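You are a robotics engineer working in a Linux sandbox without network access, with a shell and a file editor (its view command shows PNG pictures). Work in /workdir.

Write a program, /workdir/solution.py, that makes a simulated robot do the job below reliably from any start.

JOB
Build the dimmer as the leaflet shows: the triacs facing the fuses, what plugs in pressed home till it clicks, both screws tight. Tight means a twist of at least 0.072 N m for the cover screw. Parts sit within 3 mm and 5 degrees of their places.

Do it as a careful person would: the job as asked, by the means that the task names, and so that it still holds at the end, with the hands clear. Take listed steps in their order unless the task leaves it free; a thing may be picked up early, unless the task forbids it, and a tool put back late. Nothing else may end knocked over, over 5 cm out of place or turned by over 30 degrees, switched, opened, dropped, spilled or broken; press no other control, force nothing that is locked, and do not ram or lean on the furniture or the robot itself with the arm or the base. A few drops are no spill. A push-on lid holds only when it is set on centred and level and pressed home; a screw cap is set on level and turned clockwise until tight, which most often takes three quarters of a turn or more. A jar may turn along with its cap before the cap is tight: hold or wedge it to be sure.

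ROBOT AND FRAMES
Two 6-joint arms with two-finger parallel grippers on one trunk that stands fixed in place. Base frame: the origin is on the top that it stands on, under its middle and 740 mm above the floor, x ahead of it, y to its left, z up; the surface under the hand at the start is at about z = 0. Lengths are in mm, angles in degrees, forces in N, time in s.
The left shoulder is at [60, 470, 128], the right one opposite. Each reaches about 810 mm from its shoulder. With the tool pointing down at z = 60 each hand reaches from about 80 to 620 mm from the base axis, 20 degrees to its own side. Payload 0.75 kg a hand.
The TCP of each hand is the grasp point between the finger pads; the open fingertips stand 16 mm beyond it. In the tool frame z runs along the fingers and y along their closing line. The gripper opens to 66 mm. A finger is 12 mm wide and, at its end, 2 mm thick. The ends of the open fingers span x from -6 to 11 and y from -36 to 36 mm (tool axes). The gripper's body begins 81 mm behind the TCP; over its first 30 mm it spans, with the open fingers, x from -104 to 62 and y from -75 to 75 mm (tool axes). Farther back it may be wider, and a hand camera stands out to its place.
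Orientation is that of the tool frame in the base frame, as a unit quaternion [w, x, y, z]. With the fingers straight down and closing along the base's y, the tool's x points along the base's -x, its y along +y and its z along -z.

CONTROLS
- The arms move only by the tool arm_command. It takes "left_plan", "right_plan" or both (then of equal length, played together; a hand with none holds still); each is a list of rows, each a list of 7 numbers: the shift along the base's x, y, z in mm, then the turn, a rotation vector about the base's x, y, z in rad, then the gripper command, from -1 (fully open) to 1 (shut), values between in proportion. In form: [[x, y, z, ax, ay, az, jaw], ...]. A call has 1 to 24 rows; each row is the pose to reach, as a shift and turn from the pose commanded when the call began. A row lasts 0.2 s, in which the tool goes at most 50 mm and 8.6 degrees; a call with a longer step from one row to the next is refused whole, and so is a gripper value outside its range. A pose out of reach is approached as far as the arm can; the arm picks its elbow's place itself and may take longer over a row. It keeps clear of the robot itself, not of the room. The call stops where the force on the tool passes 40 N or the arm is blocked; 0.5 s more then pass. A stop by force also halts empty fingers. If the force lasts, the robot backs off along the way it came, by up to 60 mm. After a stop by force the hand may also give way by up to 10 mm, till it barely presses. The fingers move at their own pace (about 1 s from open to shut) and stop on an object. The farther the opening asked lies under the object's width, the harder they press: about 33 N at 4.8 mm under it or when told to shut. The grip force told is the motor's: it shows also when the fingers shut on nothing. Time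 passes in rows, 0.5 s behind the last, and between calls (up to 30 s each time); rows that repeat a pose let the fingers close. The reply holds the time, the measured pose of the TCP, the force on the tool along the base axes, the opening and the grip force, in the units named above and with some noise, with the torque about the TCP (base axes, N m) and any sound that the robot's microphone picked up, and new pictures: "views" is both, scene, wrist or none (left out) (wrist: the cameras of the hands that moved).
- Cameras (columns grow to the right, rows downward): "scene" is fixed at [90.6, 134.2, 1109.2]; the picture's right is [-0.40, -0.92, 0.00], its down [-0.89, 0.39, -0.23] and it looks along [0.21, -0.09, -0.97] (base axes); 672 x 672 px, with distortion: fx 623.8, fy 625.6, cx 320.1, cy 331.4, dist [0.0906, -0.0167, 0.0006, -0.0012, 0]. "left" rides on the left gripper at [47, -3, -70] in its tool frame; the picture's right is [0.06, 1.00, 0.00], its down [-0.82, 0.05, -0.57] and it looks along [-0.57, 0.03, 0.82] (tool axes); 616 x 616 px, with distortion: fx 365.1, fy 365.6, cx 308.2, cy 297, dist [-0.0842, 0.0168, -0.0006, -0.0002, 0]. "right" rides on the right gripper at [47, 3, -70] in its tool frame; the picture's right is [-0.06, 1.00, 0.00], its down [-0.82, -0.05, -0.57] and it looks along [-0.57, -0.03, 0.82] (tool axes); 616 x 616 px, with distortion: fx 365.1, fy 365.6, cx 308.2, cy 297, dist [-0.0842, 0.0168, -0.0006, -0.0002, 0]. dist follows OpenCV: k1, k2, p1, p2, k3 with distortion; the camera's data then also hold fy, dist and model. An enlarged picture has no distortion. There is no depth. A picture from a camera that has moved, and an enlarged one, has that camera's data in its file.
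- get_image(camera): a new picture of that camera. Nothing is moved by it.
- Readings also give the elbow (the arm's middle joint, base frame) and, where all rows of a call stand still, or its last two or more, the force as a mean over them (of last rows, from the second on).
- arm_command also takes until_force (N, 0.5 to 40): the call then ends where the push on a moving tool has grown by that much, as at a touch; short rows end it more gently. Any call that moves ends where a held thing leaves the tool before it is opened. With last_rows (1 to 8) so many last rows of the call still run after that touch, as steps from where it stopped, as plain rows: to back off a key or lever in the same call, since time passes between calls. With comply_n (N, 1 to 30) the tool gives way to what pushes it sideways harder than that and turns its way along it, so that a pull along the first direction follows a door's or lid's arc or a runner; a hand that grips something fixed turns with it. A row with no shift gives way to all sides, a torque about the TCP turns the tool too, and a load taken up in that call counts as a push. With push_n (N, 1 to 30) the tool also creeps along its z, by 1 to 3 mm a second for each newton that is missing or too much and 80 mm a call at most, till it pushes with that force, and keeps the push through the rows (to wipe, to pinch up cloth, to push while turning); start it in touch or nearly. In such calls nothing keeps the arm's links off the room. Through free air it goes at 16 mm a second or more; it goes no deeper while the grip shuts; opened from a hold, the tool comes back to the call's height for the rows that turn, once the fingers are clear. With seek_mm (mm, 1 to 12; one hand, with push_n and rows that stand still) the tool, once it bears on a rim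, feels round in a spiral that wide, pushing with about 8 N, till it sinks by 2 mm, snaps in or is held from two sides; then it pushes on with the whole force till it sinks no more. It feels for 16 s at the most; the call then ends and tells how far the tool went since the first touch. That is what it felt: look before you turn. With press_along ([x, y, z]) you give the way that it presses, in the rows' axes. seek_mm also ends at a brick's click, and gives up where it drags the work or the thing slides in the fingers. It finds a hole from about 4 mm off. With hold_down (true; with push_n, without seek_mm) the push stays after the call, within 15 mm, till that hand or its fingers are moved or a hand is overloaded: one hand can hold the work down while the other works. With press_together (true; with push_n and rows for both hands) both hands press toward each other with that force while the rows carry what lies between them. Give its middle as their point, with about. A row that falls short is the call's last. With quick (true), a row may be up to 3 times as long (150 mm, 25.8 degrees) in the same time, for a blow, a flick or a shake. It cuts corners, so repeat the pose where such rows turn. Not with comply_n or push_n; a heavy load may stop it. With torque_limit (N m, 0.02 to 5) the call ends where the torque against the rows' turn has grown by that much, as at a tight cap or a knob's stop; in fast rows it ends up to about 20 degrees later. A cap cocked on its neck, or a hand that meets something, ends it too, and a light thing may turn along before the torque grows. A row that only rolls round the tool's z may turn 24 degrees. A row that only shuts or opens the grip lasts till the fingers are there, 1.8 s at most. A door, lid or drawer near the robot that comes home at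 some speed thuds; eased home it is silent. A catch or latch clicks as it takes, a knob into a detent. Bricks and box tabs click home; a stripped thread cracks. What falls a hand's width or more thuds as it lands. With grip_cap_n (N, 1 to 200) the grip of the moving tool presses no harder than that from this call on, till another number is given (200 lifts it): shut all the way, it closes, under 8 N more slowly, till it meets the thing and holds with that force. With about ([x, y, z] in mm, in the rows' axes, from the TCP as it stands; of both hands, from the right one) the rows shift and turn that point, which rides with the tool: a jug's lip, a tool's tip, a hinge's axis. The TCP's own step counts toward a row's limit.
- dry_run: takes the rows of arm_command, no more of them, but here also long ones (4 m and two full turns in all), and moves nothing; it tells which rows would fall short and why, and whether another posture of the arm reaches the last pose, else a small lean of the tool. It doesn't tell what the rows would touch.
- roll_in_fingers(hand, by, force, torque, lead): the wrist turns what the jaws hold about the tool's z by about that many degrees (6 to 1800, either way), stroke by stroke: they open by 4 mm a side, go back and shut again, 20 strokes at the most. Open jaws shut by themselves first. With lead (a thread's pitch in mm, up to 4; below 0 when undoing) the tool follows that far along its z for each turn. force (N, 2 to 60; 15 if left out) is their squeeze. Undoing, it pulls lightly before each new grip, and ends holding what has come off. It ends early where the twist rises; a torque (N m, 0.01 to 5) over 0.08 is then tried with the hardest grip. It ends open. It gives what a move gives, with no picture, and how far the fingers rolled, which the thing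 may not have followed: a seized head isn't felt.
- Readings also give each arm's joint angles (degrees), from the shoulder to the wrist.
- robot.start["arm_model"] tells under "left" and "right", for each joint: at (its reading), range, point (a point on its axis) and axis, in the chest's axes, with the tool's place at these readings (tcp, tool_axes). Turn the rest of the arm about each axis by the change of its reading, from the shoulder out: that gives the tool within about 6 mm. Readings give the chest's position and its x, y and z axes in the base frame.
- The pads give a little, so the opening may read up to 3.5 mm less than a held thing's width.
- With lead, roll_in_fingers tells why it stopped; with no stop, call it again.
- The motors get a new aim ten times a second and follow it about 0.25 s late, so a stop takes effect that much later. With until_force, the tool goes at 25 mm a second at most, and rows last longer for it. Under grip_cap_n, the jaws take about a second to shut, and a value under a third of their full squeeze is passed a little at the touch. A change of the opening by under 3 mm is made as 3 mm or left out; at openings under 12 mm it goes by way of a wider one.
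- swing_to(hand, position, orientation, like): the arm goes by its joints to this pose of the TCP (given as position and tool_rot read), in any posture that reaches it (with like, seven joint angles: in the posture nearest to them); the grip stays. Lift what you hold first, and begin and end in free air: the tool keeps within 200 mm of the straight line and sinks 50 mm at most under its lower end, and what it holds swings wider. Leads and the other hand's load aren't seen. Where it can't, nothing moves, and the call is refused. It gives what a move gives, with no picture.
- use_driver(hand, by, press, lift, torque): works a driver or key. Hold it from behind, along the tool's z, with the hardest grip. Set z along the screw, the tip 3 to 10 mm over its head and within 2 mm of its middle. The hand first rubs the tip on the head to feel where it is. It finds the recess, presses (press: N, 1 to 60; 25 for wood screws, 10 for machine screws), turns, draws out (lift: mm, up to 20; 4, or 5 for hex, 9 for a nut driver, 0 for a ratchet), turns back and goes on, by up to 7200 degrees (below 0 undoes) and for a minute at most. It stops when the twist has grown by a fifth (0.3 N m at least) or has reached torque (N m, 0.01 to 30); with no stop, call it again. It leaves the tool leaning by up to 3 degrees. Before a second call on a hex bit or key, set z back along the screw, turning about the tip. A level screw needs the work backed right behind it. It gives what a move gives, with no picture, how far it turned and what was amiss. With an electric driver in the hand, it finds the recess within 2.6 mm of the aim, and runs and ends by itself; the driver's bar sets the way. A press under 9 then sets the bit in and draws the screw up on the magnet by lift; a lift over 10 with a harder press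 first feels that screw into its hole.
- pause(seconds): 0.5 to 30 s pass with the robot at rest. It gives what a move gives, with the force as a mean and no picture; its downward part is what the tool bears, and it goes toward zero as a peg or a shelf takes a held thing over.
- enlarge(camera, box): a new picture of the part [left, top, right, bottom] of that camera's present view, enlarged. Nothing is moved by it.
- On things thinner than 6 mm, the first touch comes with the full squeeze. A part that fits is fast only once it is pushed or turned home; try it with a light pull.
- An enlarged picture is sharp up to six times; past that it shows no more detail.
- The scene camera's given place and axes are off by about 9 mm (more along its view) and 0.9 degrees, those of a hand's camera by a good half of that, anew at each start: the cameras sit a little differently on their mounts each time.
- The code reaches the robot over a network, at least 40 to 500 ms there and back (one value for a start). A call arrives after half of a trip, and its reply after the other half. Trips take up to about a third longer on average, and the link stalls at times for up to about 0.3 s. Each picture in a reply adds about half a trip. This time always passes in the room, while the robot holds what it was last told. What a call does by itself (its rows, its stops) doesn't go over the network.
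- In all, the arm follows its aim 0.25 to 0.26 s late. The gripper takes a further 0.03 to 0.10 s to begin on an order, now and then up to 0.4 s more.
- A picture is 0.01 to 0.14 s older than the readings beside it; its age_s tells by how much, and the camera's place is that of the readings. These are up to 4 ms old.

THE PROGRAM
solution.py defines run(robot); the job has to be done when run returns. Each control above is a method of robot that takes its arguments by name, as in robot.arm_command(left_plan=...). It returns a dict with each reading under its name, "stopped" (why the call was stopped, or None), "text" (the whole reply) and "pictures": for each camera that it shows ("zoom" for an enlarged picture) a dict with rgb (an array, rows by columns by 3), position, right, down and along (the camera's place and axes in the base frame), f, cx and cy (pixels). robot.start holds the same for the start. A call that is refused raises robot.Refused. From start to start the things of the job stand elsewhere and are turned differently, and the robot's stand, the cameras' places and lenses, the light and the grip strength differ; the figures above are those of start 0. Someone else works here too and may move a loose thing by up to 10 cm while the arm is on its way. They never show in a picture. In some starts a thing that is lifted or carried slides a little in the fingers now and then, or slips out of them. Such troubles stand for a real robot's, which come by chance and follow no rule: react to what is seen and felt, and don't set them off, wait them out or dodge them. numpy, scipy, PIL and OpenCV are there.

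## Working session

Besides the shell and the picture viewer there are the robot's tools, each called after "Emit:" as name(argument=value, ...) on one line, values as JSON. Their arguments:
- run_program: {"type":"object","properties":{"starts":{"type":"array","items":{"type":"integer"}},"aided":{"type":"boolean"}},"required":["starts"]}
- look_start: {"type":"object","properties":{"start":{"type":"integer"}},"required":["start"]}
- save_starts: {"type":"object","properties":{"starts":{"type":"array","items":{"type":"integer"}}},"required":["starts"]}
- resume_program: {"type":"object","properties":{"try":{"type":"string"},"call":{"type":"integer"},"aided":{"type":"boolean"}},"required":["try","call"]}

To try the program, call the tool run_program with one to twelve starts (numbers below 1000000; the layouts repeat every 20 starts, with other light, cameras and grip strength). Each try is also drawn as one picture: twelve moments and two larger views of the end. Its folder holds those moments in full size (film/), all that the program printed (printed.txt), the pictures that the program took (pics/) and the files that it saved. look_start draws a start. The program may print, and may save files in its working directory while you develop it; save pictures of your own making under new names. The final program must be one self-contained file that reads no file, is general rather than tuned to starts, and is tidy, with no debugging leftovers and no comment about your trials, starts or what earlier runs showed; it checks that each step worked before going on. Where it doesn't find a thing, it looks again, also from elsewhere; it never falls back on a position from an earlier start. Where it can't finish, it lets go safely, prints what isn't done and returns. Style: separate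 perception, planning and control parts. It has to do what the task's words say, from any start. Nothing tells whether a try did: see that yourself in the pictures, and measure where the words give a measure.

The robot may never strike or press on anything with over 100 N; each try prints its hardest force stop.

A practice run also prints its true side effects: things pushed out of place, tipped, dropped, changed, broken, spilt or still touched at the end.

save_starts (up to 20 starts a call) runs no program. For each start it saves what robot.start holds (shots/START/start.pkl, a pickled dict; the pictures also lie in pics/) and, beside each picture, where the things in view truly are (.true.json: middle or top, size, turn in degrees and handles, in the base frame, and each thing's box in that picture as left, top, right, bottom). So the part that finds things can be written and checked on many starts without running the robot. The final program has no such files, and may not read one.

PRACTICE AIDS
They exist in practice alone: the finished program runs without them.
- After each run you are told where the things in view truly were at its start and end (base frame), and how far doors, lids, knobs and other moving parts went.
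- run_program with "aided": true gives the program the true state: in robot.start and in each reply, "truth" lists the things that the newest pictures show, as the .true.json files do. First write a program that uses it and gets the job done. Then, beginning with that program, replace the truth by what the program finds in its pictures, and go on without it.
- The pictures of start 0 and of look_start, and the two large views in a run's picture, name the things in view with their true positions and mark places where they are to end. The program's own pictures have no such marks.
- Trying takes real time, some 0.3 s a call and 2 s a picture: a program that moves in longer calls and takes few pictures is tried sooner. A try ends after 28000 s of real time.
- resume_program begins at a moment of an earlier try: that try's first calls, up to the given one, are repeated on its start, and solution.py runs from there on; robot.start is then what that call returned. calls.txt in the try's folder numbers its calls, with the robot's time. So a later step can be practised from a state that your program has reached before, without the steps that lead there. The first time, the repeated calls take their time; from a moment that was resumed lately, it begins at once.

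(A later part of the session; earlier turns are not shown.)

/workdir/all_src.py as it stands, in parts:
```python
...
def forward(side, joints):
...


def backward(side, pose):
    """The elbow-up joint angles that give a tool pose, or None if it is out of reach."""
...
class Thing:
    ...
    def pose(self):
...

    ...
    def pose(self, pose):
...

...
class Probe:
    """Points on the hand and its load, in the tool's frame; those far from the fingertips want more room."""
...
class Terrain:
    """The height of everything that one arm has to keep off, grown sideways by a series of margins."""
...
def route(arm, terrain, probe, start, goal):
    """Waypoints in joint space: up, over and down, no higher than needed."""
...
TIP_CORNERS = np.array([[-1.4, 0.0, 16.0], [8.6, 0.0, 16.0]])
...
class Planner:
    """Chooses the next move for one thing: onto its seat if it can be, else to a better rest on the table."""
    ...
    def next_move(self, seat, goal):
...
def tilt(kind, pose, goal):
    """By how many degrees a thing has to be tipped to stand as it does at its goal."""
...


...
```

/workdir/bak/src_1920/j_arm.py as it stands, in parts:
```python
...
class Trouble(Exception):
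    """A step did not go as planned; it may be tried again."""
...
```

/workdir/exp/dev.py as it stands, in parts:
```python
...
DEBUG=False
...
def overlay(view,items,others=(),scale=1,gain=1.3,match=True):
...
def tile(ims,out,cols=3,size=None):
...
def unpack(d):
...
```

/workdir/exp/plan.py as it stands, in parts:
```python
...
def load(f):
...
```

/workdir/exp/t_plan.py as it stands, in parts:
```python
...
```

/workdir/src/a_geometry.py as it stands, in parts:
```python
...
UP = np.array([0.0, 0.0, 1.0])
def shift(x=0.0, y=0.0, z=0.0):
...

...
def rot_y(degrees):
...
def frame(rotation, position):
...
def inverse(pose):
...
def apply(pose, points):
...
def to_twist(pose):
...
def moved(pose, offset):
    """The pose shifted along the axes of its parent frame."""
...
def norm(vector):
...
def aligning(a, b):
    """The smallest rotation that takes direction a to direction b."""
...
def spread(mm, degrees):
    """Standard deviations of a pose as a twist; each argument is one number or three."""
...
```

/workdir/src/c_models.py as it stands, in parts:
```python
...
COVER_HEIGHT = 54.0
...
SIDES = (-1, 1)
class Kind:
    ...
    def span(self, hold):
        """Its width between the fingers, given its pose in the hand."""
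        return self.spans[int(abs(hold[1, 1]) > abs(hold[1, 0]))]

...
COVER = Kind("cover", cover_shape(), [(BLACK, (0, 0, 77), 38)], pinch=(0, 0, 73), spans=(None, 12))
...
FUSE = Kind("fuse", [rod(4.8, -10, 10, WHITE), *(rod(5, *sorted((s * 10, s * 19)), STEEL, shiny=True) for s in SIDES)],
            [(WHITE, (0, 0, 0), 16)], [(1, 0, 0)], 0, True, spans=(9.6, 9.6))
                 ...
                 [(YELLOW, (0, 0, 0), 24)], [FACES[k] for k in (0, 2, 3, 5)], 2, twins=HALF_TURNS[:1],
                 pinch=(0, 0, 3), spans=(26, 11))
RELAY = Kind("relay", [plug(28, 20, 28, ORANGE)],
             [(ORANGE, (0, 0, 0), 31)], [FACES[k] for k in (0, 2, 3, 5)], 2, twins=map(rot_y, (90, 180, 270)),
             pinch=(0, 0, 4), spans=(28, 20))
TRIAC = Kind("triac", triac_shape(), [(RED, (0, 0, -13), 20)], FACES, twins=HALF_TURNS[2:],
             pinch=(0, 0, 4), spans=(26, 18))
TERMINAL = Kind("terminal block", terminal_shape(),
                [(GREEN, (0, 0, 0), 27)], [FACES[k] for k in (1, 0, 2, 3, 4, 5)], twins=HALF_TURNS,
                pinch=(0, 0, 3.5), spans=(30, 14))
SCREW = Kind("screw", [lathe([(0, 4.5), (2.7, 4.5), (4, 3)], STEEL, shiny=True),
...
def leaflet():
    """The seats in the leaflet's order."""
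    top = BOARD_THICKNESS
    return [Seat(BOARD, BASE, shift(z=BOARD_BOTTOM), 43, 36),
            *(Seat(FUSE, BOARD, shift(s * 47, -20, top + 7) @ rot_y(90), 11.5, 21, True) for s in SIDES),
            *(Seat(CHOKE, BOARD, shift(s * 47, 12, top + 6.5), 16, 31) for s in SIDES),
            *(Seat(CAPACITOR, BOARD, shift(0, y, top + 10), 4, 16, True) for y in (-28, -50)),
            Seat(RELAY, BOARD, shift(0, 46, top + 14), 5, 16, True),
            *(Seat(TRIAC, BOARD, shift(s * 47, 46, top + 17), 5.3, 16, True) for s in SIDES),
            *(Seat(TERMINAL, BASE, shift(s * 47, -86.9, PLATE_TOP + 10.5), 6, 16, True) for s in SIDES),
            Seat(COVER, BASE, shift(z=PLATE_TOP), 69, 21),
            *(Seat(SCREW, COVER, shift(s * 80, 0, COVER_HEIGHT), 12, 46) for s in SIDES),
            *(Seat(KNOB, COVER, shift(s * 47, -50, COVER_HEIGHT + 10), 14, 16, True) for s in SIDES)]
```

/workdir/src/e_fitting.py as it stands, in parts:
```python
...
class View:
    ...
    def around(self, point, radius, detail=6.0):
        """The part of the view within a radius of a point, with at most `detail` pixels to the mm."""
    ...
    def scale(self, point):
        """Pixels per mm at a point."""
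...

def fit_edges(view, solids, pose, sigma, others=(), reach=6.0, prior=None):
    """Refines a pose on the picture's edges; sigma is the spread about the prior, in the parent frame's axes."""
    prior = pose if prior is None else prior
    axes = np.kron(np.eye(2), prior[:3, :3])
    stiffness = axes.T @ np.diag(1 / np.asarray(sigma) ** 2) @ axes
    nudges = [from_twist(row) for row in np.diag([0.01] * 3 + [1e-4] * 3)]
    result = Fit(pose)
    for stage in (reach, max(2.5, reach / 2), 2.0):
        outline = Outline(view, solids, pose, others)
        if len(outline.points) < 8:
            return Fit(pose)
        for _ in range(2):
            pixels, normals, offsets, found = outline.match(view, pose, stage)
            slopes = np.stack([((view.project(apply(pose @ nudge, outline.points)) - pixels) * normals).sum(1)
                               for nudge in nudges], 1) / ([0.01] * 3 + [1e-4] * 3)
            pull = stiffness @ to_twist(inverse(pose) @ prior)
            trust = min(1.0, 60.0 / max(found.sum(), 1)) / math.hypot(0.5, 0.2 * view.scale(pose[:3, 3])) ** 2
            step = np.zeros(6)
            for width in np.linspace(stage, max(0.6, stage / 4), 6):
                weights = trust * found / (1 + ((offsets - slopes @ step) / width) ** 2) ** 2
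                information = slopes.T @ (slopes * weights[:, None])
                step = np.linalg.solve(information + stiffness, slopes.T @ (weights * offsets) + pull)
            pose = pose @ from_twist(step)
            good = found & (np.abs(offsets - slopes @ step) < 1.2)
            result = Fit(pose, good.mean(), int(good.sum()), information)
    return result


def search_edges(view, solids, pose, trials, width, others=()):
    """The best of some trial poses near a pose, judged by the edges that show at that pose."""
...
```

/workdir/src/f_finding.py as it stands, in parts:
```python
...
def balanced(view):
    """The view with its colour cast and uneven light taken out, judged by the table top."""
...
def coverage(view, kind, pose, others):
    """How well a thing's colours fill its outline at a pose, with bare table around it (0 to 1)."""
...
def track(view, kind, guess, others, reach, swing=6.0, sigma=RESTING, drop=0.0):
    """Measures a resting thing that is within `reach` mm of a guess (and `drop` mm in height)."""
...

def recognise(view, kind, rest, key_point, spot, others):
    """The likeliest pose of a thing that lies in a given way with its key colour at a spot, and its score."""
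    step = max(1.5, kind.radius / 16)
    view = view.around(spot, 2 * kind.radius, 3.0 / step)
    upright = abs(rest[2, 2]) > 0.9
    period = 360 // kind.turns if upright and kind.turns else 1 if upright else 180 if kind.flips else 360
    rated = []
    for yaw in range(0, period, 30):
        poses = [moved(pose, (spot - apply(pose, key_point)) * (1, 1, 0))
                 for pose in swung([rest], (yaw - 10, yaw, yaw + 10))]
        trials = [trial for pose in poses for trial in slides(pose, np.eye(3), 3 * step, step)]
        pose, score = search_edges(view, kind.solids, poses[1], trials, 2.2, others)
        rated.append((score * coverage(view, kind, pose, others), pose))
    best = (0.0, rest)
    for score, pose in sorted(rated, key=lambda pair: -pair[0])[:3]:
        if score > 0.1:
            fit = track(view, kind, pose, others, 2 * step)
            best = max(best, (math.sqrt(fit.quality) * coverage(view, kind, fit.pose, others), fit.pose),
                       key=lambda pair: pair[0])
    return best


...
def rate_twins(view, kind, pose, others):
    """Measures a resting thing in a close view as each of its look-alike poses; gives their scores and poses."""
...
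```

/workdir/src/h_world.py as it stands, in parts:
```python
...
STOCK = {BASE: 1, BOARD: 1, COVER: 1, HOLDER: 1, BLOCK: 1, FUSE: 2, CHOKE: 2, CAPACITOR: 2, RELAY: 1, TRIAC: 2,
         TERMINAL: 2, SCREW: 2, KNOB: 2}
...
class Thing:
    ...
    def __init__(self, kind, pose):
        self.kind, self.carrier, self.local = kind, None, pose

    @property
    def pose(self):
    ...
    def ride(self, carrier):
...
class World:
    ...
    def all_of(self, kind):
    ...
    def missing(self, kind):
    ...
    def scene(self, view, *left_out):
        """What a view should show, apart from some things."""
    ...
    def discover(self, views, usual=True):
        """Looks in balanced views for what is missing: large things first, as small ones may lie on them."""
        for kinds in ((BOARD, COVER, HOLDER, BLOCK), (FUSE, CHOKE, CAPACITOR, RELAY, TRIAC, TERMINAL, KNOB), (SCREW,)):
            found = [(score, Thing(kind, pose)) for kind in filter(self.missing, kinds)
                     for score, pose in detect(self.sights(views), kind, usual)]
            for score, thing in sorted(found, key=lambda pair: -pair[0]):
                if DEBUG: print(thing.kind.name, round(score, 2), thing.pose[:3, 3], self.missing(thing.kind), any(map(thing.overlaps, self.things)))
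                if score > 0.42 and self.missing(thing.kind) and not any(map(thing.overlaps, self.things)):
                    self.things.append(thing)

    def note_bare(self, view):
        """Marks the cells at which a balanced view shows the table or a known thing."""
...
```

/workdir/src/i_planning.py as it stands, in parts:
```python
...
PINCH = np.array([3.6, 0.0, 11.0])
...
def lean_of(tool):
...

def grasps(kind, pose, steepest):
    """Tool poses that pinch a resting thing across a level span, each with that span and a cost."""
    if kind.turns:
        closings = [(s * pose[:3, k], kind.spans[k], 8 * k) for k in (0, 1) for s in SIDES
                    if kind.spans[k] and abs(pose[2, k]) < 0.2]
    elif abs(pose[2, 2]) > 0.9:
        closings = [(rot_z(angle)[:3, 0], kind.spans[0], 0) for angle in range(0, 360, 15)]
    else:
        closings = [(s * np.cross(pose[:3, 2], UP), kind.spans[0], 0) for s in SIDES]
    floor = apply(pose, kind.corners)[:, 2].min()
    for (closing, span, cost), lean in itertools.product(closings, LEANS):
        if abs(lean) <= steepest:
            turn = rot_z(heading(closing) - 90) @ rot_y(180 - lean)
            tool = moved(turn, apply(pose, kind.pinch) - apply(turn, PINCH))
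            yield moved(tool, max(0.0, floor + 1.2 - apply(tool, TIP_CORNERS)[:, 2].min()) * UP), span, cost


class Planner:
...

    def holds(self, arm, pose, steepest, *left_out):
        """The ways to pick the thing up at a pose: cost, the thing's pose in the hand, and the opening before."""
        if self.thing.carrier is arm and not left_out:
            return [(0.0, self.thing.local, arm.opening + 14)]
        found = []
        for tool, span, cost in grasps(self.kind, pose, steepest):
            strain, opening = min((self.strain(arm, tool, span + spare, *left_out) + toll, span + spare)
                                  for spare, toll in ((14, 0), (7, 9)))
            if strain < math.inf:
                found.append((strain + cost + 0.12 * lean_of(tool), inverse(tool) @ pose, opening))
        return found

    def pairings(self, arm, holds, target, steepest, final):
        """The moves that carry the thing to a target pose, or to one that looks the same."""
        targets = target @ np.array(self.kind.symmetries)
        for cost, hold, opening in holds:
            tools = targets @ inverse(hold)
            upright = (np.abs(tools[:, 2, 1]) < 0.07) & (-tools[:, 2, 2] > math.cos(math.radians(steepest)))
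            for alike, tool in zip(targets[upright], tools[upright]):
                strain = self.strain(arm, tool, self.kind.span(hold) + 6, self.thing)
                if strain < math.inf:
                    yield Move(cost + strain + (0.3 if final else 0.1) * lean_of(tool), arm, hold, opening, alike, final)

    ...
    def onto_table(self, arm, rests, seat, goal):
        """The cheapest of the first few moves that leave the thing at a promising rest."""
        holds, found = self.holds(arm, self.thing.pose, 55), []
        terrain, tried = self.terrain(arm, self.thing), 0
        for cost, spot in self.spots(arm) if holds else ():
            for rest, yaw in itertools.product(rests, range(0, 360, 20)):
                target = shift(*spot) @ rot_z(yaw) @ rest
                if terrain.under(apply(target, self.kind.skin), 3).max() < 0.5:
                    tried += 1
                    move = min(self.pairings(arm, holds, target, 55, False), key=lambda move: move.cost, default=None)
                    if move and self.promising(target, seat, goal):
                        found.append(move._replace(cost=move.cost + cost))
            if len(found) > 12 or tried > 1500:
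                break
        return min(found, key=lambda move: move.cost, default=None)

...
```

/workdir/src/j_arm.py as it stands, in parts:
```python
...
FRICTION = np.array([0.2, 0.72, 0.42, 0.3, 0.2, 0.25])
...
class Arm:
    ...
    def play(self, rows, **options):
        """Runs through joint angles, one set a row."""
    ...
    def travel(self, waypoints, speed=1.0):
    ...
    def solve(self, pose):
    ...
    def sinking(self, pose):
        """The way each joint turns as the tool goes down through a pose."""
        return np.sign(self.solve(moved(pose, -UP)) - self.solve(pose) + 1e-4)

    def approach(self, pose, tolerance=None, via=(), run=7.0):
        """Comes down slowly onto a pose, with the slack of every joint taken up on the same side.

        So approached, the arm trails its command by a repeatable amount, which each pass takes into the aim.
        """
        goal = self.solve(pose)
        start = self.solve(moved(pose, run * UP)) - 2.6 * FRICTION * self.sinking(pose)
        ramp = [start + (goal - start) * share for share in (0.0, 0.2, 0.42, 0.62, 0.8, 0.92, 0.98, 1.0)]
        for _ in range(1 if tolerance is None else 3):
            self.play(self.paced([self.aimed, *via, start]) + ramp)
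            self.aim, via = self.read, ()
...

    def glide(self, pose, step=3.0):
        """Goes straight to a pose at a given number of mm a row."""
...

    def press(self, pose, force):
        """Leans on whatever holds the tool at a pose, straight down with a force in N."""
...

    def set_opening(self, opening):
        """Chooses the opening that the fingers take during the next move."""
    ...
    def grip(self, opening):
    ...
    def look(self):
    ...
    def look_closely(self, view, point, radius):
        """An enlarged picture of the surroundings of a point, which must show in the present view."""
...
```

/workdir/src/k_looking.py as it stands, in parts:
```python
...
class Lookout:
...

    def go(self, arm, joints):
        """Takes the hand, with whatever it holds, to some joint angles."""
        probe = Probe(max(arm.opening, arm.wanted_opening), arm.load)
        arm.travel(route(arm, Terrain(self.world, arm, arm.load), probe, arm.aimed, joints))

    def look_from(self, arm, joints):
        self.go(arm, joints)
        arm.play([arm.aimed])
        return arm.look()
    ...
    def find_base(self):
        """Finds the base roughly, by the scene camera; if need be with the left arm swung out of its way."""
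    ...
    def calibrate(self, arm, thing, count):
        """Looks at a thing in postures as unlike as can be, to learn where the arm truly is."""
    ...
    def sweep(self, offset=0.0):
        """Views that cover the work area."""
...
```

View /tmp/a.png

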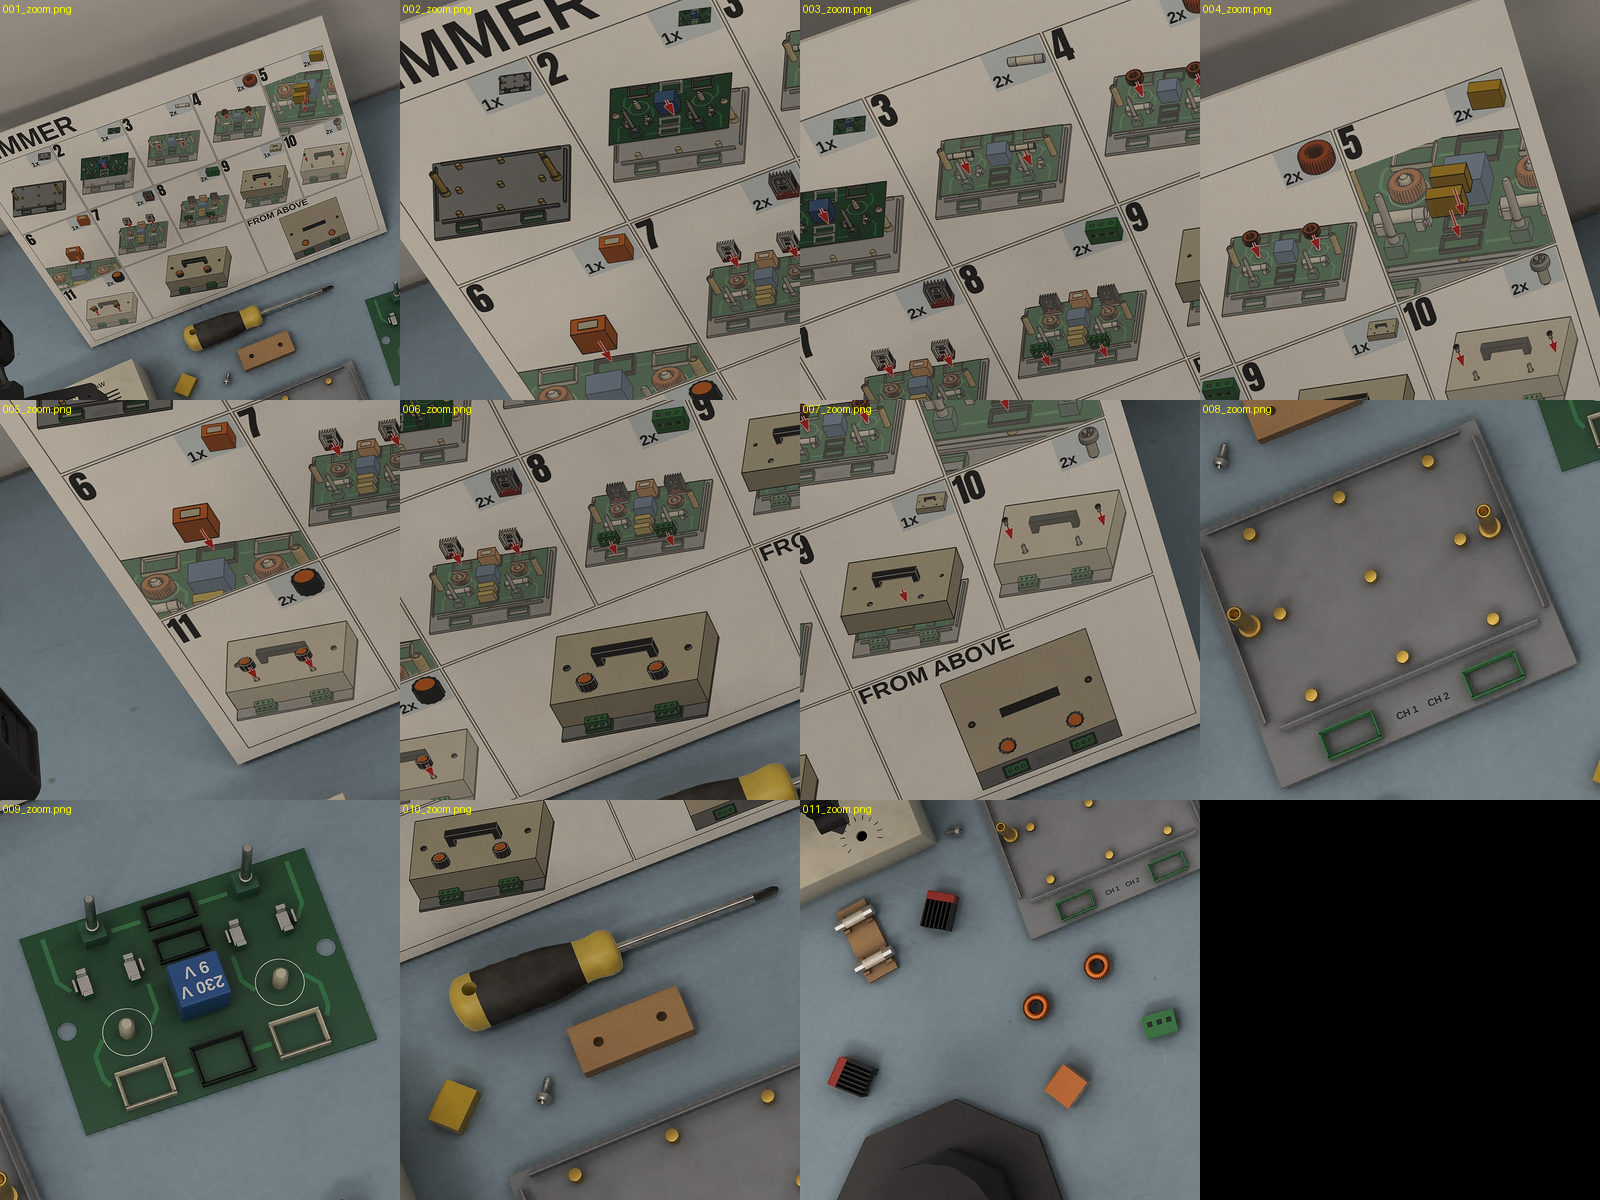

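```bash
cd /workdir && cp -r src bak/src_2000 && python3 - <<'EOF'
import re
def sub(f,a,b,n=1):
    s=open(f).read(); assert a in s,(f,a); open(f,'w').write(s.replace(a,b) if n==0 else s.replace(a,b,n))
c='src/c_models.py'
sub(c,'return self.spans[int(abs(hold[1, 1]) > abs(hold[1, 0]))]','return self.spans[np.abs(hold[1, :len(self.spans)]).argmax()]')
sub(c,'spans=(26, 11))','spans=(26, 11, 20))')
sub(c,'spans=(28, 20))','spans=(28, 20, 28))')
sub(c,'spans=(26, 18))','spans=(26, 18, 34))')
sub(c,'spans=(30, 14))','spans=(30, 14, 21))')
sub(c,'shift(s * 80, 0, COVER_HEIGHT), 12, 46)','shift(s * 80, 0, COVER_HEIGHT + 7), 5, 46)')
p='src/i_planning.py'
sub(p,'''def grasps(kind, pose, steepest):
    """Tool poses that pinch a resting thing across a level span, each with that span and a cost."""
    if kind.turns:
        closings = [(s * pose[:3, k], kind.spans[k], 8 * k) for k in (0, 1) for s in SIDES
                    if kind.spans[k] and abs(pose[2, k]) < 0.2]''','''def grasps(kind, pose, steepest, aside):
    """Tool poses that pinch a resting thing across a level span, each with that span and a cost."""
    if kind.turns:
        closings = [(s * pose[:3, k], span, 8 * k) for k, span in enumerate(kind.spans) for s in SIDES
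                    if span and abs(pose[2, k]) < 0.2]''')
sub(p,'''            tool = moved(turn, apply(pose, kind.pinch) - apply(turn, PINCH))''','''            tool = moved(turn, apply(pose, kind.pinch) + aside * np.cross(closing, UP) - apply(turn, PINCH))''')
sub(p,'''        for tool, span, cost in grasps(self.kind, pose, steepest):
            strain, opening = min((self.strain(arm, tool, span + spare, *left_out) + toll, span + spare)
                                  for spare, toll in ((14, 0), (7, 9)))
            if strain < math.inf:
                found.append((strain + cost + 0.12 * lean_of(tool), inverse(tool) @ pose, opening))
        return found''','''        for aside in asides:
            for tool, span, cost in grasps(self.kind, pose, steepest, aside):
                strain, opening = min((self.strain(arm, tool, span + spare, *left_out) + toll, span + spare)
                                      for spare, toll in ((14, 0), (7, 9)))
                if strain < math.inf:
                    found.append((strain + cost + 0.12 * lean_of(tool) + 2 * abs(aside), inverse(tool) @ pose, opening))
        return found''')
sub(p,'def holds(self, arm, pose, steepest, *left_out):','def holds(self, arm, pose, steepest, *left_out, asides=(0,)):')
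sub(p,'''            upright = (np.abs(tools[:, 2, 1]) < 0.07) & (-tools''','''            upright = (np.abs(tools[:, 2, 1]) < slant) & (-tools''')
sub(p,'''        targets = target @ np.array(self.kind.symmetries)
''','''        targets = target @ np.array(self.kind.symmetries)
        slant = 0.28 if final and self.kind is FUSE else 0.07
''')
sub(p,'''        holds, found = self.holds(arm, self.thing.pose, 55), []
''','''        steepest, found = 55 if self.kind.radius < 50 else 31, []
        holds = self.holds(arm, self.thing.pose, steepest) or self.holds(arm, self.thing.pose, steepest, asides=(-6, 6))
''')
sub(p,'self.pairings(arm, holds, target, 55, False)','self.pairings(arm, holds, target, steepest, False)')
EOF
./py exp/t_plan.py 0 1 9 12 14 17
```

```text
== layout 0
board     [434. -18.] l c8 lean 20>20 seat 0.2s
fuse      [346. 455.] l c30 lean 10>18 seat 0.2s
fuse      [303. 450.] l c19 lean 0>15 seat 0.2s
choke     [214. 262.] l c7 lean 0>0 seat 0.5s
choke     [202. 327.] l c7 lean 0>0 seat 0.4s
capacitor [193. 117.] l c10 lean 45>45 [180. 140.] 0.3s | l c11 lean 10>10 seat 0.2s
capacitor [487. 321.] l c12 lean 20>20 [180. 140.] 2.0s | l c11 lean 35>55 [160. 140.] 0.4s | l c14 lean 0>0 seat 0.3s
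relay     [124. 325.] l c27 lean 0>0 [ 60. 160.] 2.4s | l c10 lean 35>55 [ 40. 160.] 0.4s | l c0 lean 0>0 seat 0.2s
triac     [210. 503.] l c12 lean 20>20 [180. 140.] 2.8s | l c11 lean 35>55 [160. 140.] 0.4s | l c0 lean 0>0 seat 0.2s
triac     [321. 379.] l c24 lean 45>45 [180. 140.] 0.4s | l c0 lean 0>0 seat 0.2s
terminal  [116.  59.] l c24 lean 35>55 [120.  80.] 0.4s | l c0 lean 0>0 seat 0.2s
terminal  [140. 227.] l c11 lean 45>45 [140. 180.] 0.4s | l c0 lean 0>0 seat 0.2s
cover     [455. 461.] l c8 lean 0>0 seat 0.2s
screw     [388. 339.] l c6 lean 20>20 [440. 400.] 2.4s | l c19 lean 50>28 seat 0.2s
screw     [473. 271.] l c7 lean 20>20 [480. 380.] 0.9s | l c32 lean 35>43 seat 0.2s
knob      [271. -37.] l c0 lean 0>0 seat 0.4s
knob      [288.  55.] l c0 lean 0>0 seat 0.4s
== layout 1
board     [493. -39.] r c17 lean 10>10 [140.  40.] 0.9s | l c0 lean 0>0 seat 0.2s
fuse      [196. 503.] FAIL 0s
fuse      [240. 505.] l c19 lean 0>15 seat 0.2s
choke     [200. 321.] l c7 lean 0>0 seat 0.5s
choke     [362. 442.] l c11 lean 10>10 seat 0.4s
capacitor [ 67. -78.] l c3 lean 0>0 [140.  40.] 3.3s | l c10 lean 35>55 [140.  60.] 0.4s | l c11 lean 10>10 seat 0.3s
capacitor [290. -79.] l c6 lean 10>10 [140.  40.] 3.7s | l c12 lean 35>55 [140.  60.] 0.3s | l c14 lean 0>0 seat 0.2s
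relay     [171. 554.] l c45 lean 35>35 [320. 460.] 2.8s | l c14 lean 35>55 [320. 440.] 0.3s | l c0 lean 0>0 seat 0.2s
triac     [191. 263.] l c13 lean 40>50 [100. 160.] 0.4s | l c0 lean 0>0 seat 0.2s
triac     [195. 415.] l c28 lean 0>0 [100. 160.] 2.4s | l c10 lean 35>55 [100. 140.] 0.4s | l c0 lean 0>0 seat 0.2s
terminal  [271.  22.] r c12 lean 35>55 [140.  40.] 1.7s | l c0 lean 0>0 seat 0.2s
terminal  [224.  98.] l c10 lean 40>50 [200.  80.] 0.4s | l c0 lean 0>0 seat 0.2s
cover     [471. 454.] l c8 lean 0>0 seat 0.2s
screw     [ 263. -152.] r c4 lean 0>0 [200.  60.] 1.3s | l c16 lean 40>38 seat 0.2s
screw     [381.  68.] l c4 lean 0>0 [200.  60.] 0.9s | l c16 lean 40>38 seat 0.2s
knob      [371. -11.] l c0 lean 0>0 seat 0.4s
knob      [190. 194.] l c0 lean 0>0 seat 0.6s
== layout 9
board     [480.  -7.] l c23 lean 20>20 seat 0.2s
fuse      [227. 525.] l c19 lean 0>15 seat 0.2s
fuse      [186. 509.] FAIL 0s
choke     [208. 418.] l c7 lean 0>0 seat 0.4s
choke     [210. 185.] l c7 lean 0>0 seat 0.5s
capacitor [229.  87.] l c11 lean 45>45 [200. 160.] 0.4s | l c11 lean 10>10 seat 0.2s
capacitor [491. 156.] l c6 lean 0>0 [200. 160.] 3.4s | l c10 lean 35>55 [180. 160.] 0.5s | l c14 lean 0>0 seat 0.2s
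relay     [297. 443.] l c12 lean 40>50 [340. 400.] 0.4s | l c0 lean 0>0 seat 0.2s
triac     [355. 509.] l c13 lean 40>50 [340. 460.] 0.5s | l c0 lean 0>0 seat 0.2s
triac     [178. 253.] l c11 lean 40>50 [200. 200.] 0.6s | l c0 lean 0>0 seat 0.2s
terminal  [335.  51.] l c13 lean 40>50 [200. 160.] 0.4s | l c0 lean 0>0 seat 0.2s
terminal  [154. -20.] l c13 lean 35>55 [ 80. 120.] 0.4s | l c0 lean 0>0 seat 0.2s
cover     [491. 455.] l c8 lean 0>0 seat 0.2s
screw     [259. 391.] l c2 lean 0>0 [360. 420.] 2.2s | l c22 lean 45>33 seat 0.2s
screw     [510. 312.] l c2 lean 0>0 [480. 400.] 1.7s | l c16 lean 40>38 seat 0.3s
knob      [243. -29.] l c0 lean 0>0 seat 0.5s
knob      [168.  71.] l c0 lean 0>0 seat 0.4s
== layout 12
board     [443.  14.] l c4 lean 10>10 seat 0.3s
fuse      [215. 468.] l c37 lean 10>18 seat 0.2s
fuse      [172. 459.] FAIL 0s
choke     [195. 236.] l c7 lean 0>0 seat 0.8s
choke     [372. 405.] l c7 lean 0>0 seat 0.4s
capacitor [140.  76.] l c11 lean 35>55 [160.  40.] 0.4s | l c11 lean 10>10 seat 0.2s
capacitor [233. 102.] l c1 lean 0>0 [180. 120.] 4.6s | l c11 lean 35>55 [160.  40.] 0.4s | l c14 lean 0>0 seat 0.2s
relay     [128. 277.] l c3 lean 0>0 [ 40. 180.] 2.7s | l c13 lean 35>55 [180. 120.] 0.4s | l c0 lean 0>0 seat 0.2s
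triac     [139. 197.] l c10 lean 40>50 [140. 180.] 0.4s | l c0 lean 0>0 seat 0.2s
triac     [199. 303.] l c2 lean 0>0 [180. 200.] 3.4s | l c10 lean 35>55 [180. 180.] 0.4s | l c0 lean 0>0 seat 0.2s
terminal  [249.  52.] l c11 lean 35>55 [200.  60.] 0.4s | l c0 lean 0>0 seat 0.2s
terminal  [89. 97.] l c0 lean 0>0 [ 80. 120.] 3.7s | l c10 lean 50>40 [ 60. 120.] 0.5s | l c0 lean 0>0 seat 0.2s
cover     [491. 462.] l c8 lean 0>0 seat 0.2s
screw     [488. 138.] l c5 lean 0>0 [480. 400.] 1.4s | l c34 lean 50>28 seat 0.2s
screw     [289. 391.] l c14 lean 50>28 seat 0.3s
knob      [311.  62.] l c0 lean 0>0 seat 0.4s
knob      [ 188. -125.] l c4 lean 10>10 seat 0.2s
== layout 14
board     [479. -36.] l c35 lean 30>30 seat 0.2s
fuse      [241. 428.] l c19 lean 0>15 seat 0.2s
fuse      [283. 442.] l c20 lean 30>30 [200. 120.] 0.4s | l c12 lean 0>15 seat 0.2s
choke     [219. 512.] l c7 lean 0>0 seat 0.4s
choke     [104. 294.] l c7 lean 0>0 seat 0.4s
capacitor [194.  19.] r c11 lean 45>45 [200.  80.] 1.5s | l c11 lean 10>10 seat 0.2s
capacitor [ 247. -110.] l c18 lean 40>50 [200.  80.] 0.3s | l c14 lean 0>0 seat 0.2s
relay     [256. 367.] l c5 lean 0>0 [200. 120.] 3.9s | l c11 lean 35>55 [200.  80.] 0.4s | l c0 lean 0>0 seat 0.2s
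triac     [485. 374.] l c17 lean 45>45 [500. 360.] 0.5s | l c0 lean 0>0 seat 0.2s
triac     [162. 216.] l c11 lean 40>50 [160. 180.] 0.4s | l c0 lean 0>0 seat 0.2s
terminal  [105.   0.] l c2 lean 0>0 [140.  20.] 3.1s | l c19 lean 50>40 [180.  40.] 0.5s | l c0 lean 0>0 seat 0.2s
terminal  [212. 294.] l c2 lean 0>0 [180. 200.] 3.8s | l c10 lean 45>45 [180. 180.] 0.4s | l c0 lean 0>0 seat 0.2s
cover     [449. 525.] l c8 lean 0>0 seat 0.2s
screw     [492.  98.] l c13 lean 0>0 [200.  80.] 1.0s | l c16 lean 40>38 seat 0.4s
screw     [429. 375.] l c3 lean 10>10 [460. 400.] 1.6s | l c24 lean 35>43 seat 0.3s
knob      [262.  12.] l c0 lean 0>0 seat 0.4s
knob      [113. 106.] l c0 lean 0>0 seat 0.4s
== layout 17
board     [432. -89.] l c39 lean 35>35 seat 0.2s
fuse      [223. 473.] l c19 lean 0>15 seat 0.2s
fuse      [182. 456.] FAIL 0s
choke     [341. 317.] l c7 lean 0>0 seat 0.4s
choke     [295. 381.] l c7 lean 0>0 seat 0.5s
capacitor [140. -69.] l c14 lean 40>50 [ 80. 120.] 0.3s | l c11 lean 10>10 seat 0.2s
capacitor [183. 145.] l c1 lean 0>0 [140. 140.] 3.2s | l c10 lean 35>55 [120. 140.] 0.4s | l c14 lean 0>0 seat 0.2s
relay     [438. 259.] l c9 lean 10>10 [140. 140.] 2.6s | l c10 lean 35>55 [120. 140.] 0.4s | l c0 lean 0>0 seat 0.2s
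triac     [263. 303.] l c14 lean 40>50 [140. 140.] 0.4s | l c0 lean 0>0 seat 0.2s
triac     [176. 300.] l c3 lean 0>0 [100. 160.] 3.1s | l c10 lean 35>55 [ 80. 160.] 0.4s | l c0 lean 0>0 seat 0.2s
terminal  [139.  48.] l c19 lean 40>50 [120.  80.] 0.5s | l c0 lean 0>0 seat 0.2s
terminal  [301. -70.] l c14 lean 35>55 [120.  80.] 0.3s | l c0 lean 0>0 seat 0.2s
cover     [449. 407.] l c8 lean 0>0 seat 0.2s
screw     [344. -75.] l c8 lean 10>10 [120.  80.] 0.9s | l c17 lean 35>43 seat 0.2s
screw     [195.  53.] l c14 lean 50>28 seat 0.3s
knob      [445.  89.] l c0 lean 0>0 seat 0.3s
knob      [182. 215.] l c0 lean 0>0 seat 0.5s
```

```bash
cd /workdir && python3 - <<'EOF'
def sub(f,a,b,n=1):
    s=open(f).read(); assert a in s,(f,a); open(f,'w').write(s.replace(a,b) if n==0 else s.replace(a,b,n))
e='src/e_fitting.py'
sub(e,'''def fit_edges(view, solids, pose, sigma, others=(), reach=6.0, prior=None):
    """Refines a pose on the picture's edges; sigma is the spread about the prior, in the parent frame's axes."""
    prior = pose if prior is None else prior
    axes = np.kron(np.eye(2), prior[:3, :3])
''','''def fit_edges(view, solids, pose, sigma, others=(), reach=6.0, basis=None):
    """Refines a pose on the picture's edges; sigma is its spread along and about the axes of a basis (else the base's)."""
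    prior, within = pose, inverse(shift(*pose[:3, 3]) if basis is None else basis) @ pose
    axes = np.kron(np.eye(2), within[:3, :3])
    axes[:3, 3:] = np.cross(within[:3, 3], within[:3, :3].T).T
''')
f='src/f_finding.py'
sub(f,'''def recognise(''','''def track_held(view, kind, guess, others, basis, slack):
    """Measures a thing that may have slid or swivelled between the fingers, whose pads lie at a basis."""
    view = view.around(guess[:3, 3], kind.radius + 4 * slack)
    ticks, turn = np.arange(-4, 5) * slack, min(3.0, 60 / kind.radius)
    trials = [basis @ shift(x, 0, z) @ rot_y(angle * turn) @ inverse(basis) @ guess
              for x, z, angle in itertools.product(ticks, repeat=3)]
    pose, _ = search_edges(view, kind.solids, guess, trials, max(1.5, 0.7 * slack * view.scale(guess[:3, 3])), others)
    fit = fit_edges(view, kind.solids, pose, spread((2, 0.4, 2), (1.5, 5, 1.5)), others, 4 + 2 * slack, basis)
    if kind.turns == 0:
        fit.pose = frame(aligning(guess[:3, 2], fit.pose[:3, 2])[:3, :3] @ guess[:3, :3], fit.pose[:3, 3])
    return fit


def recognise(''')
h='src/h_world.py'
sub(h,'''                if DEBUG: print(thing.kind.name, round(score, 2), thing.pose[:3, 3], self.missing(thing.kind), any(map(thing.overlaps, self.things)))
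''','''                P('  cand', thing.kind.name, round(score, 2), thing.pose[:3, 3], self.missing(thing.kind), any(map(thing.overlaps, self.things))) #dev
''')
sub(h,'''        self.kind, self.carrier, self.local = kind, None, pose
''','''        self.kind, self.carrier, self.local = kind, None, pose
        self.ratings = np.zeros(len(kind.twins))
''')
j='src/j_arm.py'
sub(j,'''    def press(self, pose, force):''','''    def rise(self, height):
        """Goes straight up after coming down, the slack of the joints taken up first."""
        pose = forward(self.side, self.aimed)
        slack = -1.6 * FRICTION * self.sinking(pose)
        heights = [h for h in (0, 1, 3, 7, 13, 21, 31, 43, 57, 72, 88) if h < height] + [height] * 2
        rows = [backward(self.side, moved(pose, h * UP)) for h in heights]
        self.play([joints + slack for joints in rows if joints is not None])
        self.aim = self.read

    def press(self, pose, force):''')
sub(j,'''        return np.sign(self.solve(moved(pose, -UP)) - self.solve(pose) + 1e-4)
''','''        return np.clip((self.solve(moved(pose, -UP)) - self.solve(pose)) / 0.004, -1.0, 1.0)
''')
sub(j,'''        start = self.solve(moved(pose, run * UP)) - 2.6 * FRICTION * self.sinking(pose)''','''        start = self.solve(moved(pose, run * UP)) - 2.6 * FRICTION * np.sign(self.sinking(pose) + 0.5)''')
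k='src/k_looking.py'
sub(k,'''    def go(self, arm, joints):
        """Takes the hand, with whatever it holds, to some joint angles."""
        probe = Probe(max(arm.opening, arm.wanted_opening), arm.load)
        arm.travel(route(arm, Terrain(self.world, arm, arm.load), probe, arm.aimed, joints))

    def look_from(self, arm, joints):
        self.go(arm, joints)
''','''    def way(self, arm, joints):
        """Waypoints that take the hand, with whatever it holds, to some joint angles."""
        probe = Probe(max(arm.opening, arm.wanted_opening), arm.load)
        return route(arm, Terrain(self.world, arm, arm.load), probe, arm.aimed, joints)

    def look_from(self, arm, joints):
        arm.travel(self.way(arm, joints))
''')
EOF
cat > src/l_skills.py <<'EOF'
# ======================================================================================
# Control, part 3: picking up, setting down and fitting
# ======================================================================================

class Handler(Lookout):
    """The single steps of the work; each checks its result and raises Trouble if it went wrong."""

    def hover(self, arm, pose):
        """Brings the tool to rest at a pose in free air, from above."""
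        arm.approach(pose, via=self.way(arm, arm.solve(moved(pose, 7 * UP)))[:-1])

    def measure(self, arm, view, thing, reach=10.0):
        """Renews the pose of a resting thing from a view; says whether it is still there."""
        others = self.world.scene(view, thing)
        fit = track(view, thing.kind, thing.pose, others, reach)
        P('  measure', thing.kind.name, round(fit.quality, 2), fit.count, round(coverage(balanced(view), thing.kind, fit.pose, others), 2), tw(fit.pose @ inverse(thing.pose))[3:], fit.pose[:3, 3] - thing.pose[:3, 3]) #dev
        SHOW('measure', view, thing.kind, fit.pose, others) #dev
        if fit.quality > 0.55 or fit.quality > 0.3 and coverage(balanced(view), thing.kind, fit.pose, others) > 0.45:
            thing.pose = fit.pose
            return True
        return False

    def tell_twins(self, arm, view, thing):
        """Settles by a close look which way round a thing lies; says whether that is as it was thought."""
        if thing.settled:
            return True
        close = arm.look_closely(view, thing.pose[:3, 3], thing.kind.radius + 4)
        scores, fits = rate_twins(close, thing.kind, thing.pose, self.world.scene(close, thing))
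        P('  twins', scores) #dev
        SHOW('twins', close, thing.kind, fits[scores.argmax()].pose, []) #dev
        thing.settled = np.ptp(np.sort(scores)[-2:]) > 15
        thing.pose = thing.pose @ thing.kind.twins[scores.argmax()]
        return scores.argmax() == 0

    def measure_load(self, arm, view):
        """Renews the pose of the held thing in the hand."""
        thing = arm.load
        for slack in (1.0, 3.0):
            fit = track_held(view, thing.kind, thing.pose, self.world.scene(view, thing), arm.pose @ shift(*PINCH), slack)
            P('  held', thing.kind.name, round(fit.quality, 2), fit.count, tw(inverse(arm.pose @ shift(*PINCH)) @ fit.pose @ inverse(thing.pose) @ arm.pose @ shift(*PINCH))) #dev
            SHOW('held', view, thing.kind, fit.pose, self.world.scene(view, thing)) #dev
            if fit.quality > 0.45:
                thing.pose = fit.pose
                return
        raise Trouble(f"the {thing.kind.name} is not in the hand as it should be")

    def measure_carrier(self, view, carrier):
        """The pose of what bears a seat, as this view has it."""
        others = self.world.scene(view, carrier)
        fit = track(view, carrier.kind, carrier.pose, others, 4, 1.5, spread((3, 3, 1), (0.4, 0.4, 2)))
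        P('  carrier', carrier.kind.name, round(fit.quality, 2), fit.count, tw(inverse(carrier.pose) @ fit.pose)) #dev
        SHOW('carrier', view, carrier.kind, fit.pose, others) #dev
        if fit.quality < 0.4:
            raise Trouble(f"the {carrier.kind.name} is not where it was")
        return fit.pose

    def pick(self, thing, move):
        arm = move.arm
        tool = thing.pose @ inverse(move.hold)
        depth = self.depth(arm, thing, tool)
        arm.approach(moved(tool, (depth + 2) * UP), 0.8)
        arm.glide(tool, 4.0)
        P('  at grasp', tw(inverse(tool) @ arm.pose), arm.force) #dev
        arm.grip(0.0)
        P('  gripped', arm.opening, thing.kind.span(move.hold), arm.reply[arm.side + '_grasp_force']) #dev
        if not -4.5 < arm.opening - thing.kind.span(move.hold) < 2.0:
            raise Trouble(f"the fingers missed the {thing.kind.name}")
        thing.ride(arm)
        arm.load = thing
        thing.local = moved(thing.local, (0, -apply(thing.local, thing.kind.pinch)[1], 0))
        arm.rise(20)

    def depth(self, arm, thing, tool):
        """How far the fingertips at a pose lie below the top of what they pinch."""
        return apply(thing.pose, thing.kind.pinch)[2] + thing.kind.span(inverse(tool) @ thing.pose) / 2 - apply(tool, TIP_CORNERS)[:, 2].min()

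    def release(self, arm, carrier, height):
        thing = arm.load
        arm.grip(arm.opening + 11)
        arm.load = None
        thing.ride(carrier)
        arm.rise(height)

    def set_down(self, move):
        arm, thing = move.arm, move.arm.load
        self.hover(arm, moved(move.target @ inverse(thing.local), 14 * UP))
        self.measure_load(arm, arm.look())
        tool = move.target @ inverse(thing.local)
        arm.approach(moved(tool, 3 * UP), 1.0)
        arm.glide(moved(tool, -0.7 * UP), 2.0)
        P('  down', tw(inverse(tool) @ arm.pose), arm.force) #dev
        self.release(arm, None, 26)
        thing.pose, thing.settled = move.target, len(thing.kind.twins) == 1

    def insert(self, move, seat, carrier):
        arm, thing = move.arm, move.arm.load
        place, height = inverse(carrier.pose) @ move.target, seat.entry + 3
        self.hover(arm, moved(move.target @ inverse(thing.local), (height + 3) * UP))
        for _ in range(5):
            view = arm.look()
            self.measure_load(arm, view)
            target = (self.measure_carrier(view, carrier) if thing.kind is not COVER else carrier.pose) @ place
            tool = target @ inverse(thing.local)
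            miss = apply(thing.pose, thing.kind.corners) - apply(target, thing.kind.corners) - height * UP
            P('  miss', np.abs(miss).max(0)) #dev
            if np.linalg.norm(miss[:, :2], axis=1).max() < 0.7 and abs(miss[:, 2].mean()) < 2.5:
                break
            arm.approach(moved(tool, height * UP), 0.4)
        arm.heard = ""
        for h in np.linspace(height, -0.7, 2 + int(height / 12))[1:]:
            arm.glide(moved(tool, h * UP), 2.0)
            P('  lowered', round(h, 1), arm.pose[:3, 3] - tool[:3, 3], arm.force) #dev
        if seat.clicks:
            stuck = arm.pose
            for force in (10, 18, 26, 32):
                arm.press(stuck, force)
                P('  pressed', force, arm.pose[:3, 3] - tool[:3, 3], arm.force) #dev
                if "click" in arm.heard:
                    break
            arm.press(arm.pose, 0)
            P('  eased', arm.pose[:3, 3] - tool[:3, 3], arm.force) #dev
        view = arm.look() #dev
        self.measure_load(arm, view) #dev
        self.release(arm, carrier, 28)
        view = arm.look()
        thing.local = place
        pose = self.measure_carrier(view, carrier) if thing.kind is not COVER else carrier.pose
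        fit = fit_edges(view, thing.kind.solids, pose @ place, spread(2, 3), self.world.scene(view, thing), 8)
        P('  seated', round(fit.quality, 2), tw(inverse(pose) @ fit.pose @ inverse(place) @ shift(*place[:3, 3])) - np.r_[place[:3, 3], 0, 0, 0]) #dev
        SHOW('seated', view, thing.kind, fit.pose, self.world.scene(view, thing)) #dev


EOF
cat > src/m_job.py <<'EOF'
# ======================================================================================
# The job
# ======================================================================================

class Builder(Handler):
    def __init__(self, robot):
        super().__init__(robot)
        self.seats = leaflet()

    def prepare(self):
        base = self.find_base()
        self.world.things.append(base)
        self.calibrate(self.left, base, 7)
        views = self.sweep()
        self.world.discover(views)
        for view in views:
            self.world.note_bare(view)

    def complete(self, seat):
        carrier = self.world.all_of(seat.carrier)[0]
        for _ in range(6):
            thing = self.left.load or min((thing for thing in self.world.all_of(seat.kind) if thing.carrier is None),
                                          key=lambda thing: tilt(thing.kind, thing.pose, carrier.pose @ seat.pose))
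            move = Planner(self.world, (self.left,), thing).next_move(seat, carrier.pose @ seat.pose)
            P('MOVE', thing.kind.name, thing.pose[:3, 3], 'cost', round(move.cost), 'lean', round(lean_of(thing.pose @ inverse(move.hold))), round(lean_of(move.target @ inverse(move.hold))), move.final or move.target[:3, 3]) #dev
            arm = move.arm
            if arm.load is None:
                tool = thing.pose @ inverse(move.hold)
                arm.set_opening(move.opening)
                self.hover(arm, moved(tool, (self.depth(arm, thing, tool) + 18) * UP))
                view = arm.look()
                if not self.measure(arm, view, thing):
                    raise Trouble("lost")
                if not self.tell_twins(arm, view, thing):
                    continue
                self.pick(thing, move)
            if move.final:
                self.insert(move, seat, carrier)
                seat.thing = thing
                return
            self.set_down(move)


EOF
sed -i 's/        self.ratings = np.zeros(len(kind.twins))/        self.settled = len(kind.twins) == 1/' src/h_world.py
cat > exp/harness.py <<'EOF'
# ---- dev harness ----
import pickle,time,traceback,os,sys,io,json
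np.set_printoptions(precision=2,suppress=True,linewidth=170)
_log=open('log.txt','w')
_clock=[0.0,0,0]
def P(*a): print('[%d|%.0f]'%(_clock[1],_clock[0]),*a,file=_log,flush=True)
def tw(T):
    t=to_twist(T); return np.r_[t[:3],np.degrees(t[3:])]
def pack(v):
    return dict(rgb=cv2.imencode('.png',v.rgb)[1],focal=v.focal,centre=v.centre,dist=v.dist,pose=v.pose,fingers=[(f[1],2*abs(f[0][0].points[0,1])) for f in v.fingers])
KINDS={k.name:k for k in STOCK}
_shapes={id(k.solids):k.name for k in STOCK}
def SHOW(tag,view,kind,pose,others):
    os.makedirs('show',exist_ok=True); _clock[2]+=1
    pickle.dump(dict(view=pack(view),kind=kind.name,pose=pose,others=[(_shapes[id(s)],p) for s,p in others if id(s) in _shapes]),open('show/%04d_%03d_%s.pkl'%(_clock[1],_clock[2],tag),'wb'))
class Spy:
    def __init__(s,robot): s._r=robot; s.start=robot.start; s.Refused=robot.Refused
    def __getattr__(s,name):
        def call(**kw):
            _clock[1]+=1; r=getattr(s._r,name)(**kw); _clock[0]=r.get('clock',_clock[0])
            extra=[l for l in r['text'].split('\n') if l and not l.startswith(('left_','right_','clock','chest','left joints allow','right joints allow'))]
            if extra and name not in('get_image','enlarge'): P(name,'|'.join(extra)[:400])
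            return r
        return call
class _Pk(pickle.Pickler):
    def persistent_id(s,o):
        if isinstance(o,Kind): return ('kind',o.name)
        if isinstance(o,Spy): return ('robot',)
        if isinstance(o,type) and o.__name__ in globals() and globals()[o.__name__] is o and o.__name__ not in('Rotation',): return ('class',o.__name__)
def save_state(B):
    for a in (B.left,B.right): a.reply={k:v for k,v in a.reply.items() if k!='pictures'}; a.heard=a.heard[-200:]
    _Pk(open('ck_%d.pkl'%_clock[1],'wb'),2).dump(B); P('CHECKPOINT',_clock[1])
def load_state(f,robot):
    class U(pickle.Unpickler):
        def persistent_load(s,p): return KINDS[p[1]] if p[0]=='kind' else robot if p[0]=='robot' else globals()[p[1]]
    _clock[1]=int(f.split('ck_')[1][:-4]); B=U(open(f,'rb')).load()
    new=leaflet()
    for a,b in zip(new,B.seats): a.thing=b.thing
    B.seats=new
    return B
def begin(robot):
    robot=Spy(robot); cfg=json.load(open('/workdir/cfg.json'))
    if cfg.get('ck'): return load_state('/workdir/runs/'+cfg['ck'],robot),cfg
    B=Builder(robot); B.prepare(); save_state(B); return B,cfg
EOF
cat > exp/go.py <<'EOF'
def run(robot):
    try:
        B,cfg=begin(robot)
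        for i,seat in enumerate(B.seats):
            if seat.thing is None and i in cfg.get('seats',range(99)):
                P('SEAT',i,seat.kind.name); B.complete(seat); save_state(B)
    except Exception: P(traceback.format_exc())
EOF
cat >> exp/dev.py <<'EOF'
def P(*a): 
    if DEBUG: print(*a)
def SHOW(*a): pass
def loadshow(f):
    d=pickle.load(open(f,'rb')); v=unpack(d['view']); return v,KINDS[d['kind']],d['pose'],[(KINDS[k].solids,p) for k,p in d['others']]+v.fingers
EOF
cat > exp/show.py <<'EOF'
# ./py exp/show.py RUN size cols [c] pattern...   (c: crop round the thing)
from dev import *
run,size,cols=sys.argv[1],int(sys.argv[2]),int(sys.argv[3]); pats=sys.argv[4:]; crop='c' in pats; raw='r' in pats; ims=[]
for p in pats:
    for f in sorted(glob.glob(glob.glob(f'/workdir/runs/{run}*')[0]+f'/show/*{p}*.pkl')) if len(p)>1 else ():
        v,k,pose,oth=loadshow(f)
        if crop: v=v.around(pose[:3,3],k.radius+10,20)
        im=overlay(v,[] if raw else [(k.solids,pose)],oth,size/v.size.max()); im=cv2.copyMakeBorder(im,0,max(0,size-im.shape[0]),0,max(0,size-im.shape[1]),0)[:size,:size].copy()
        cv2.putText(im,os.path.basename(f)[:-4],(4,16),0,0.5,(0,255,255),1); ims.append(im)
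tile(ims,'/tmp/a.png',cols,size); print(len(ims))
EOF
echo '{"seats":[0,1,2,3,4]}' > cfg.json; ./build exp/harness.py exp/go.py
```

```text
(no output)
```

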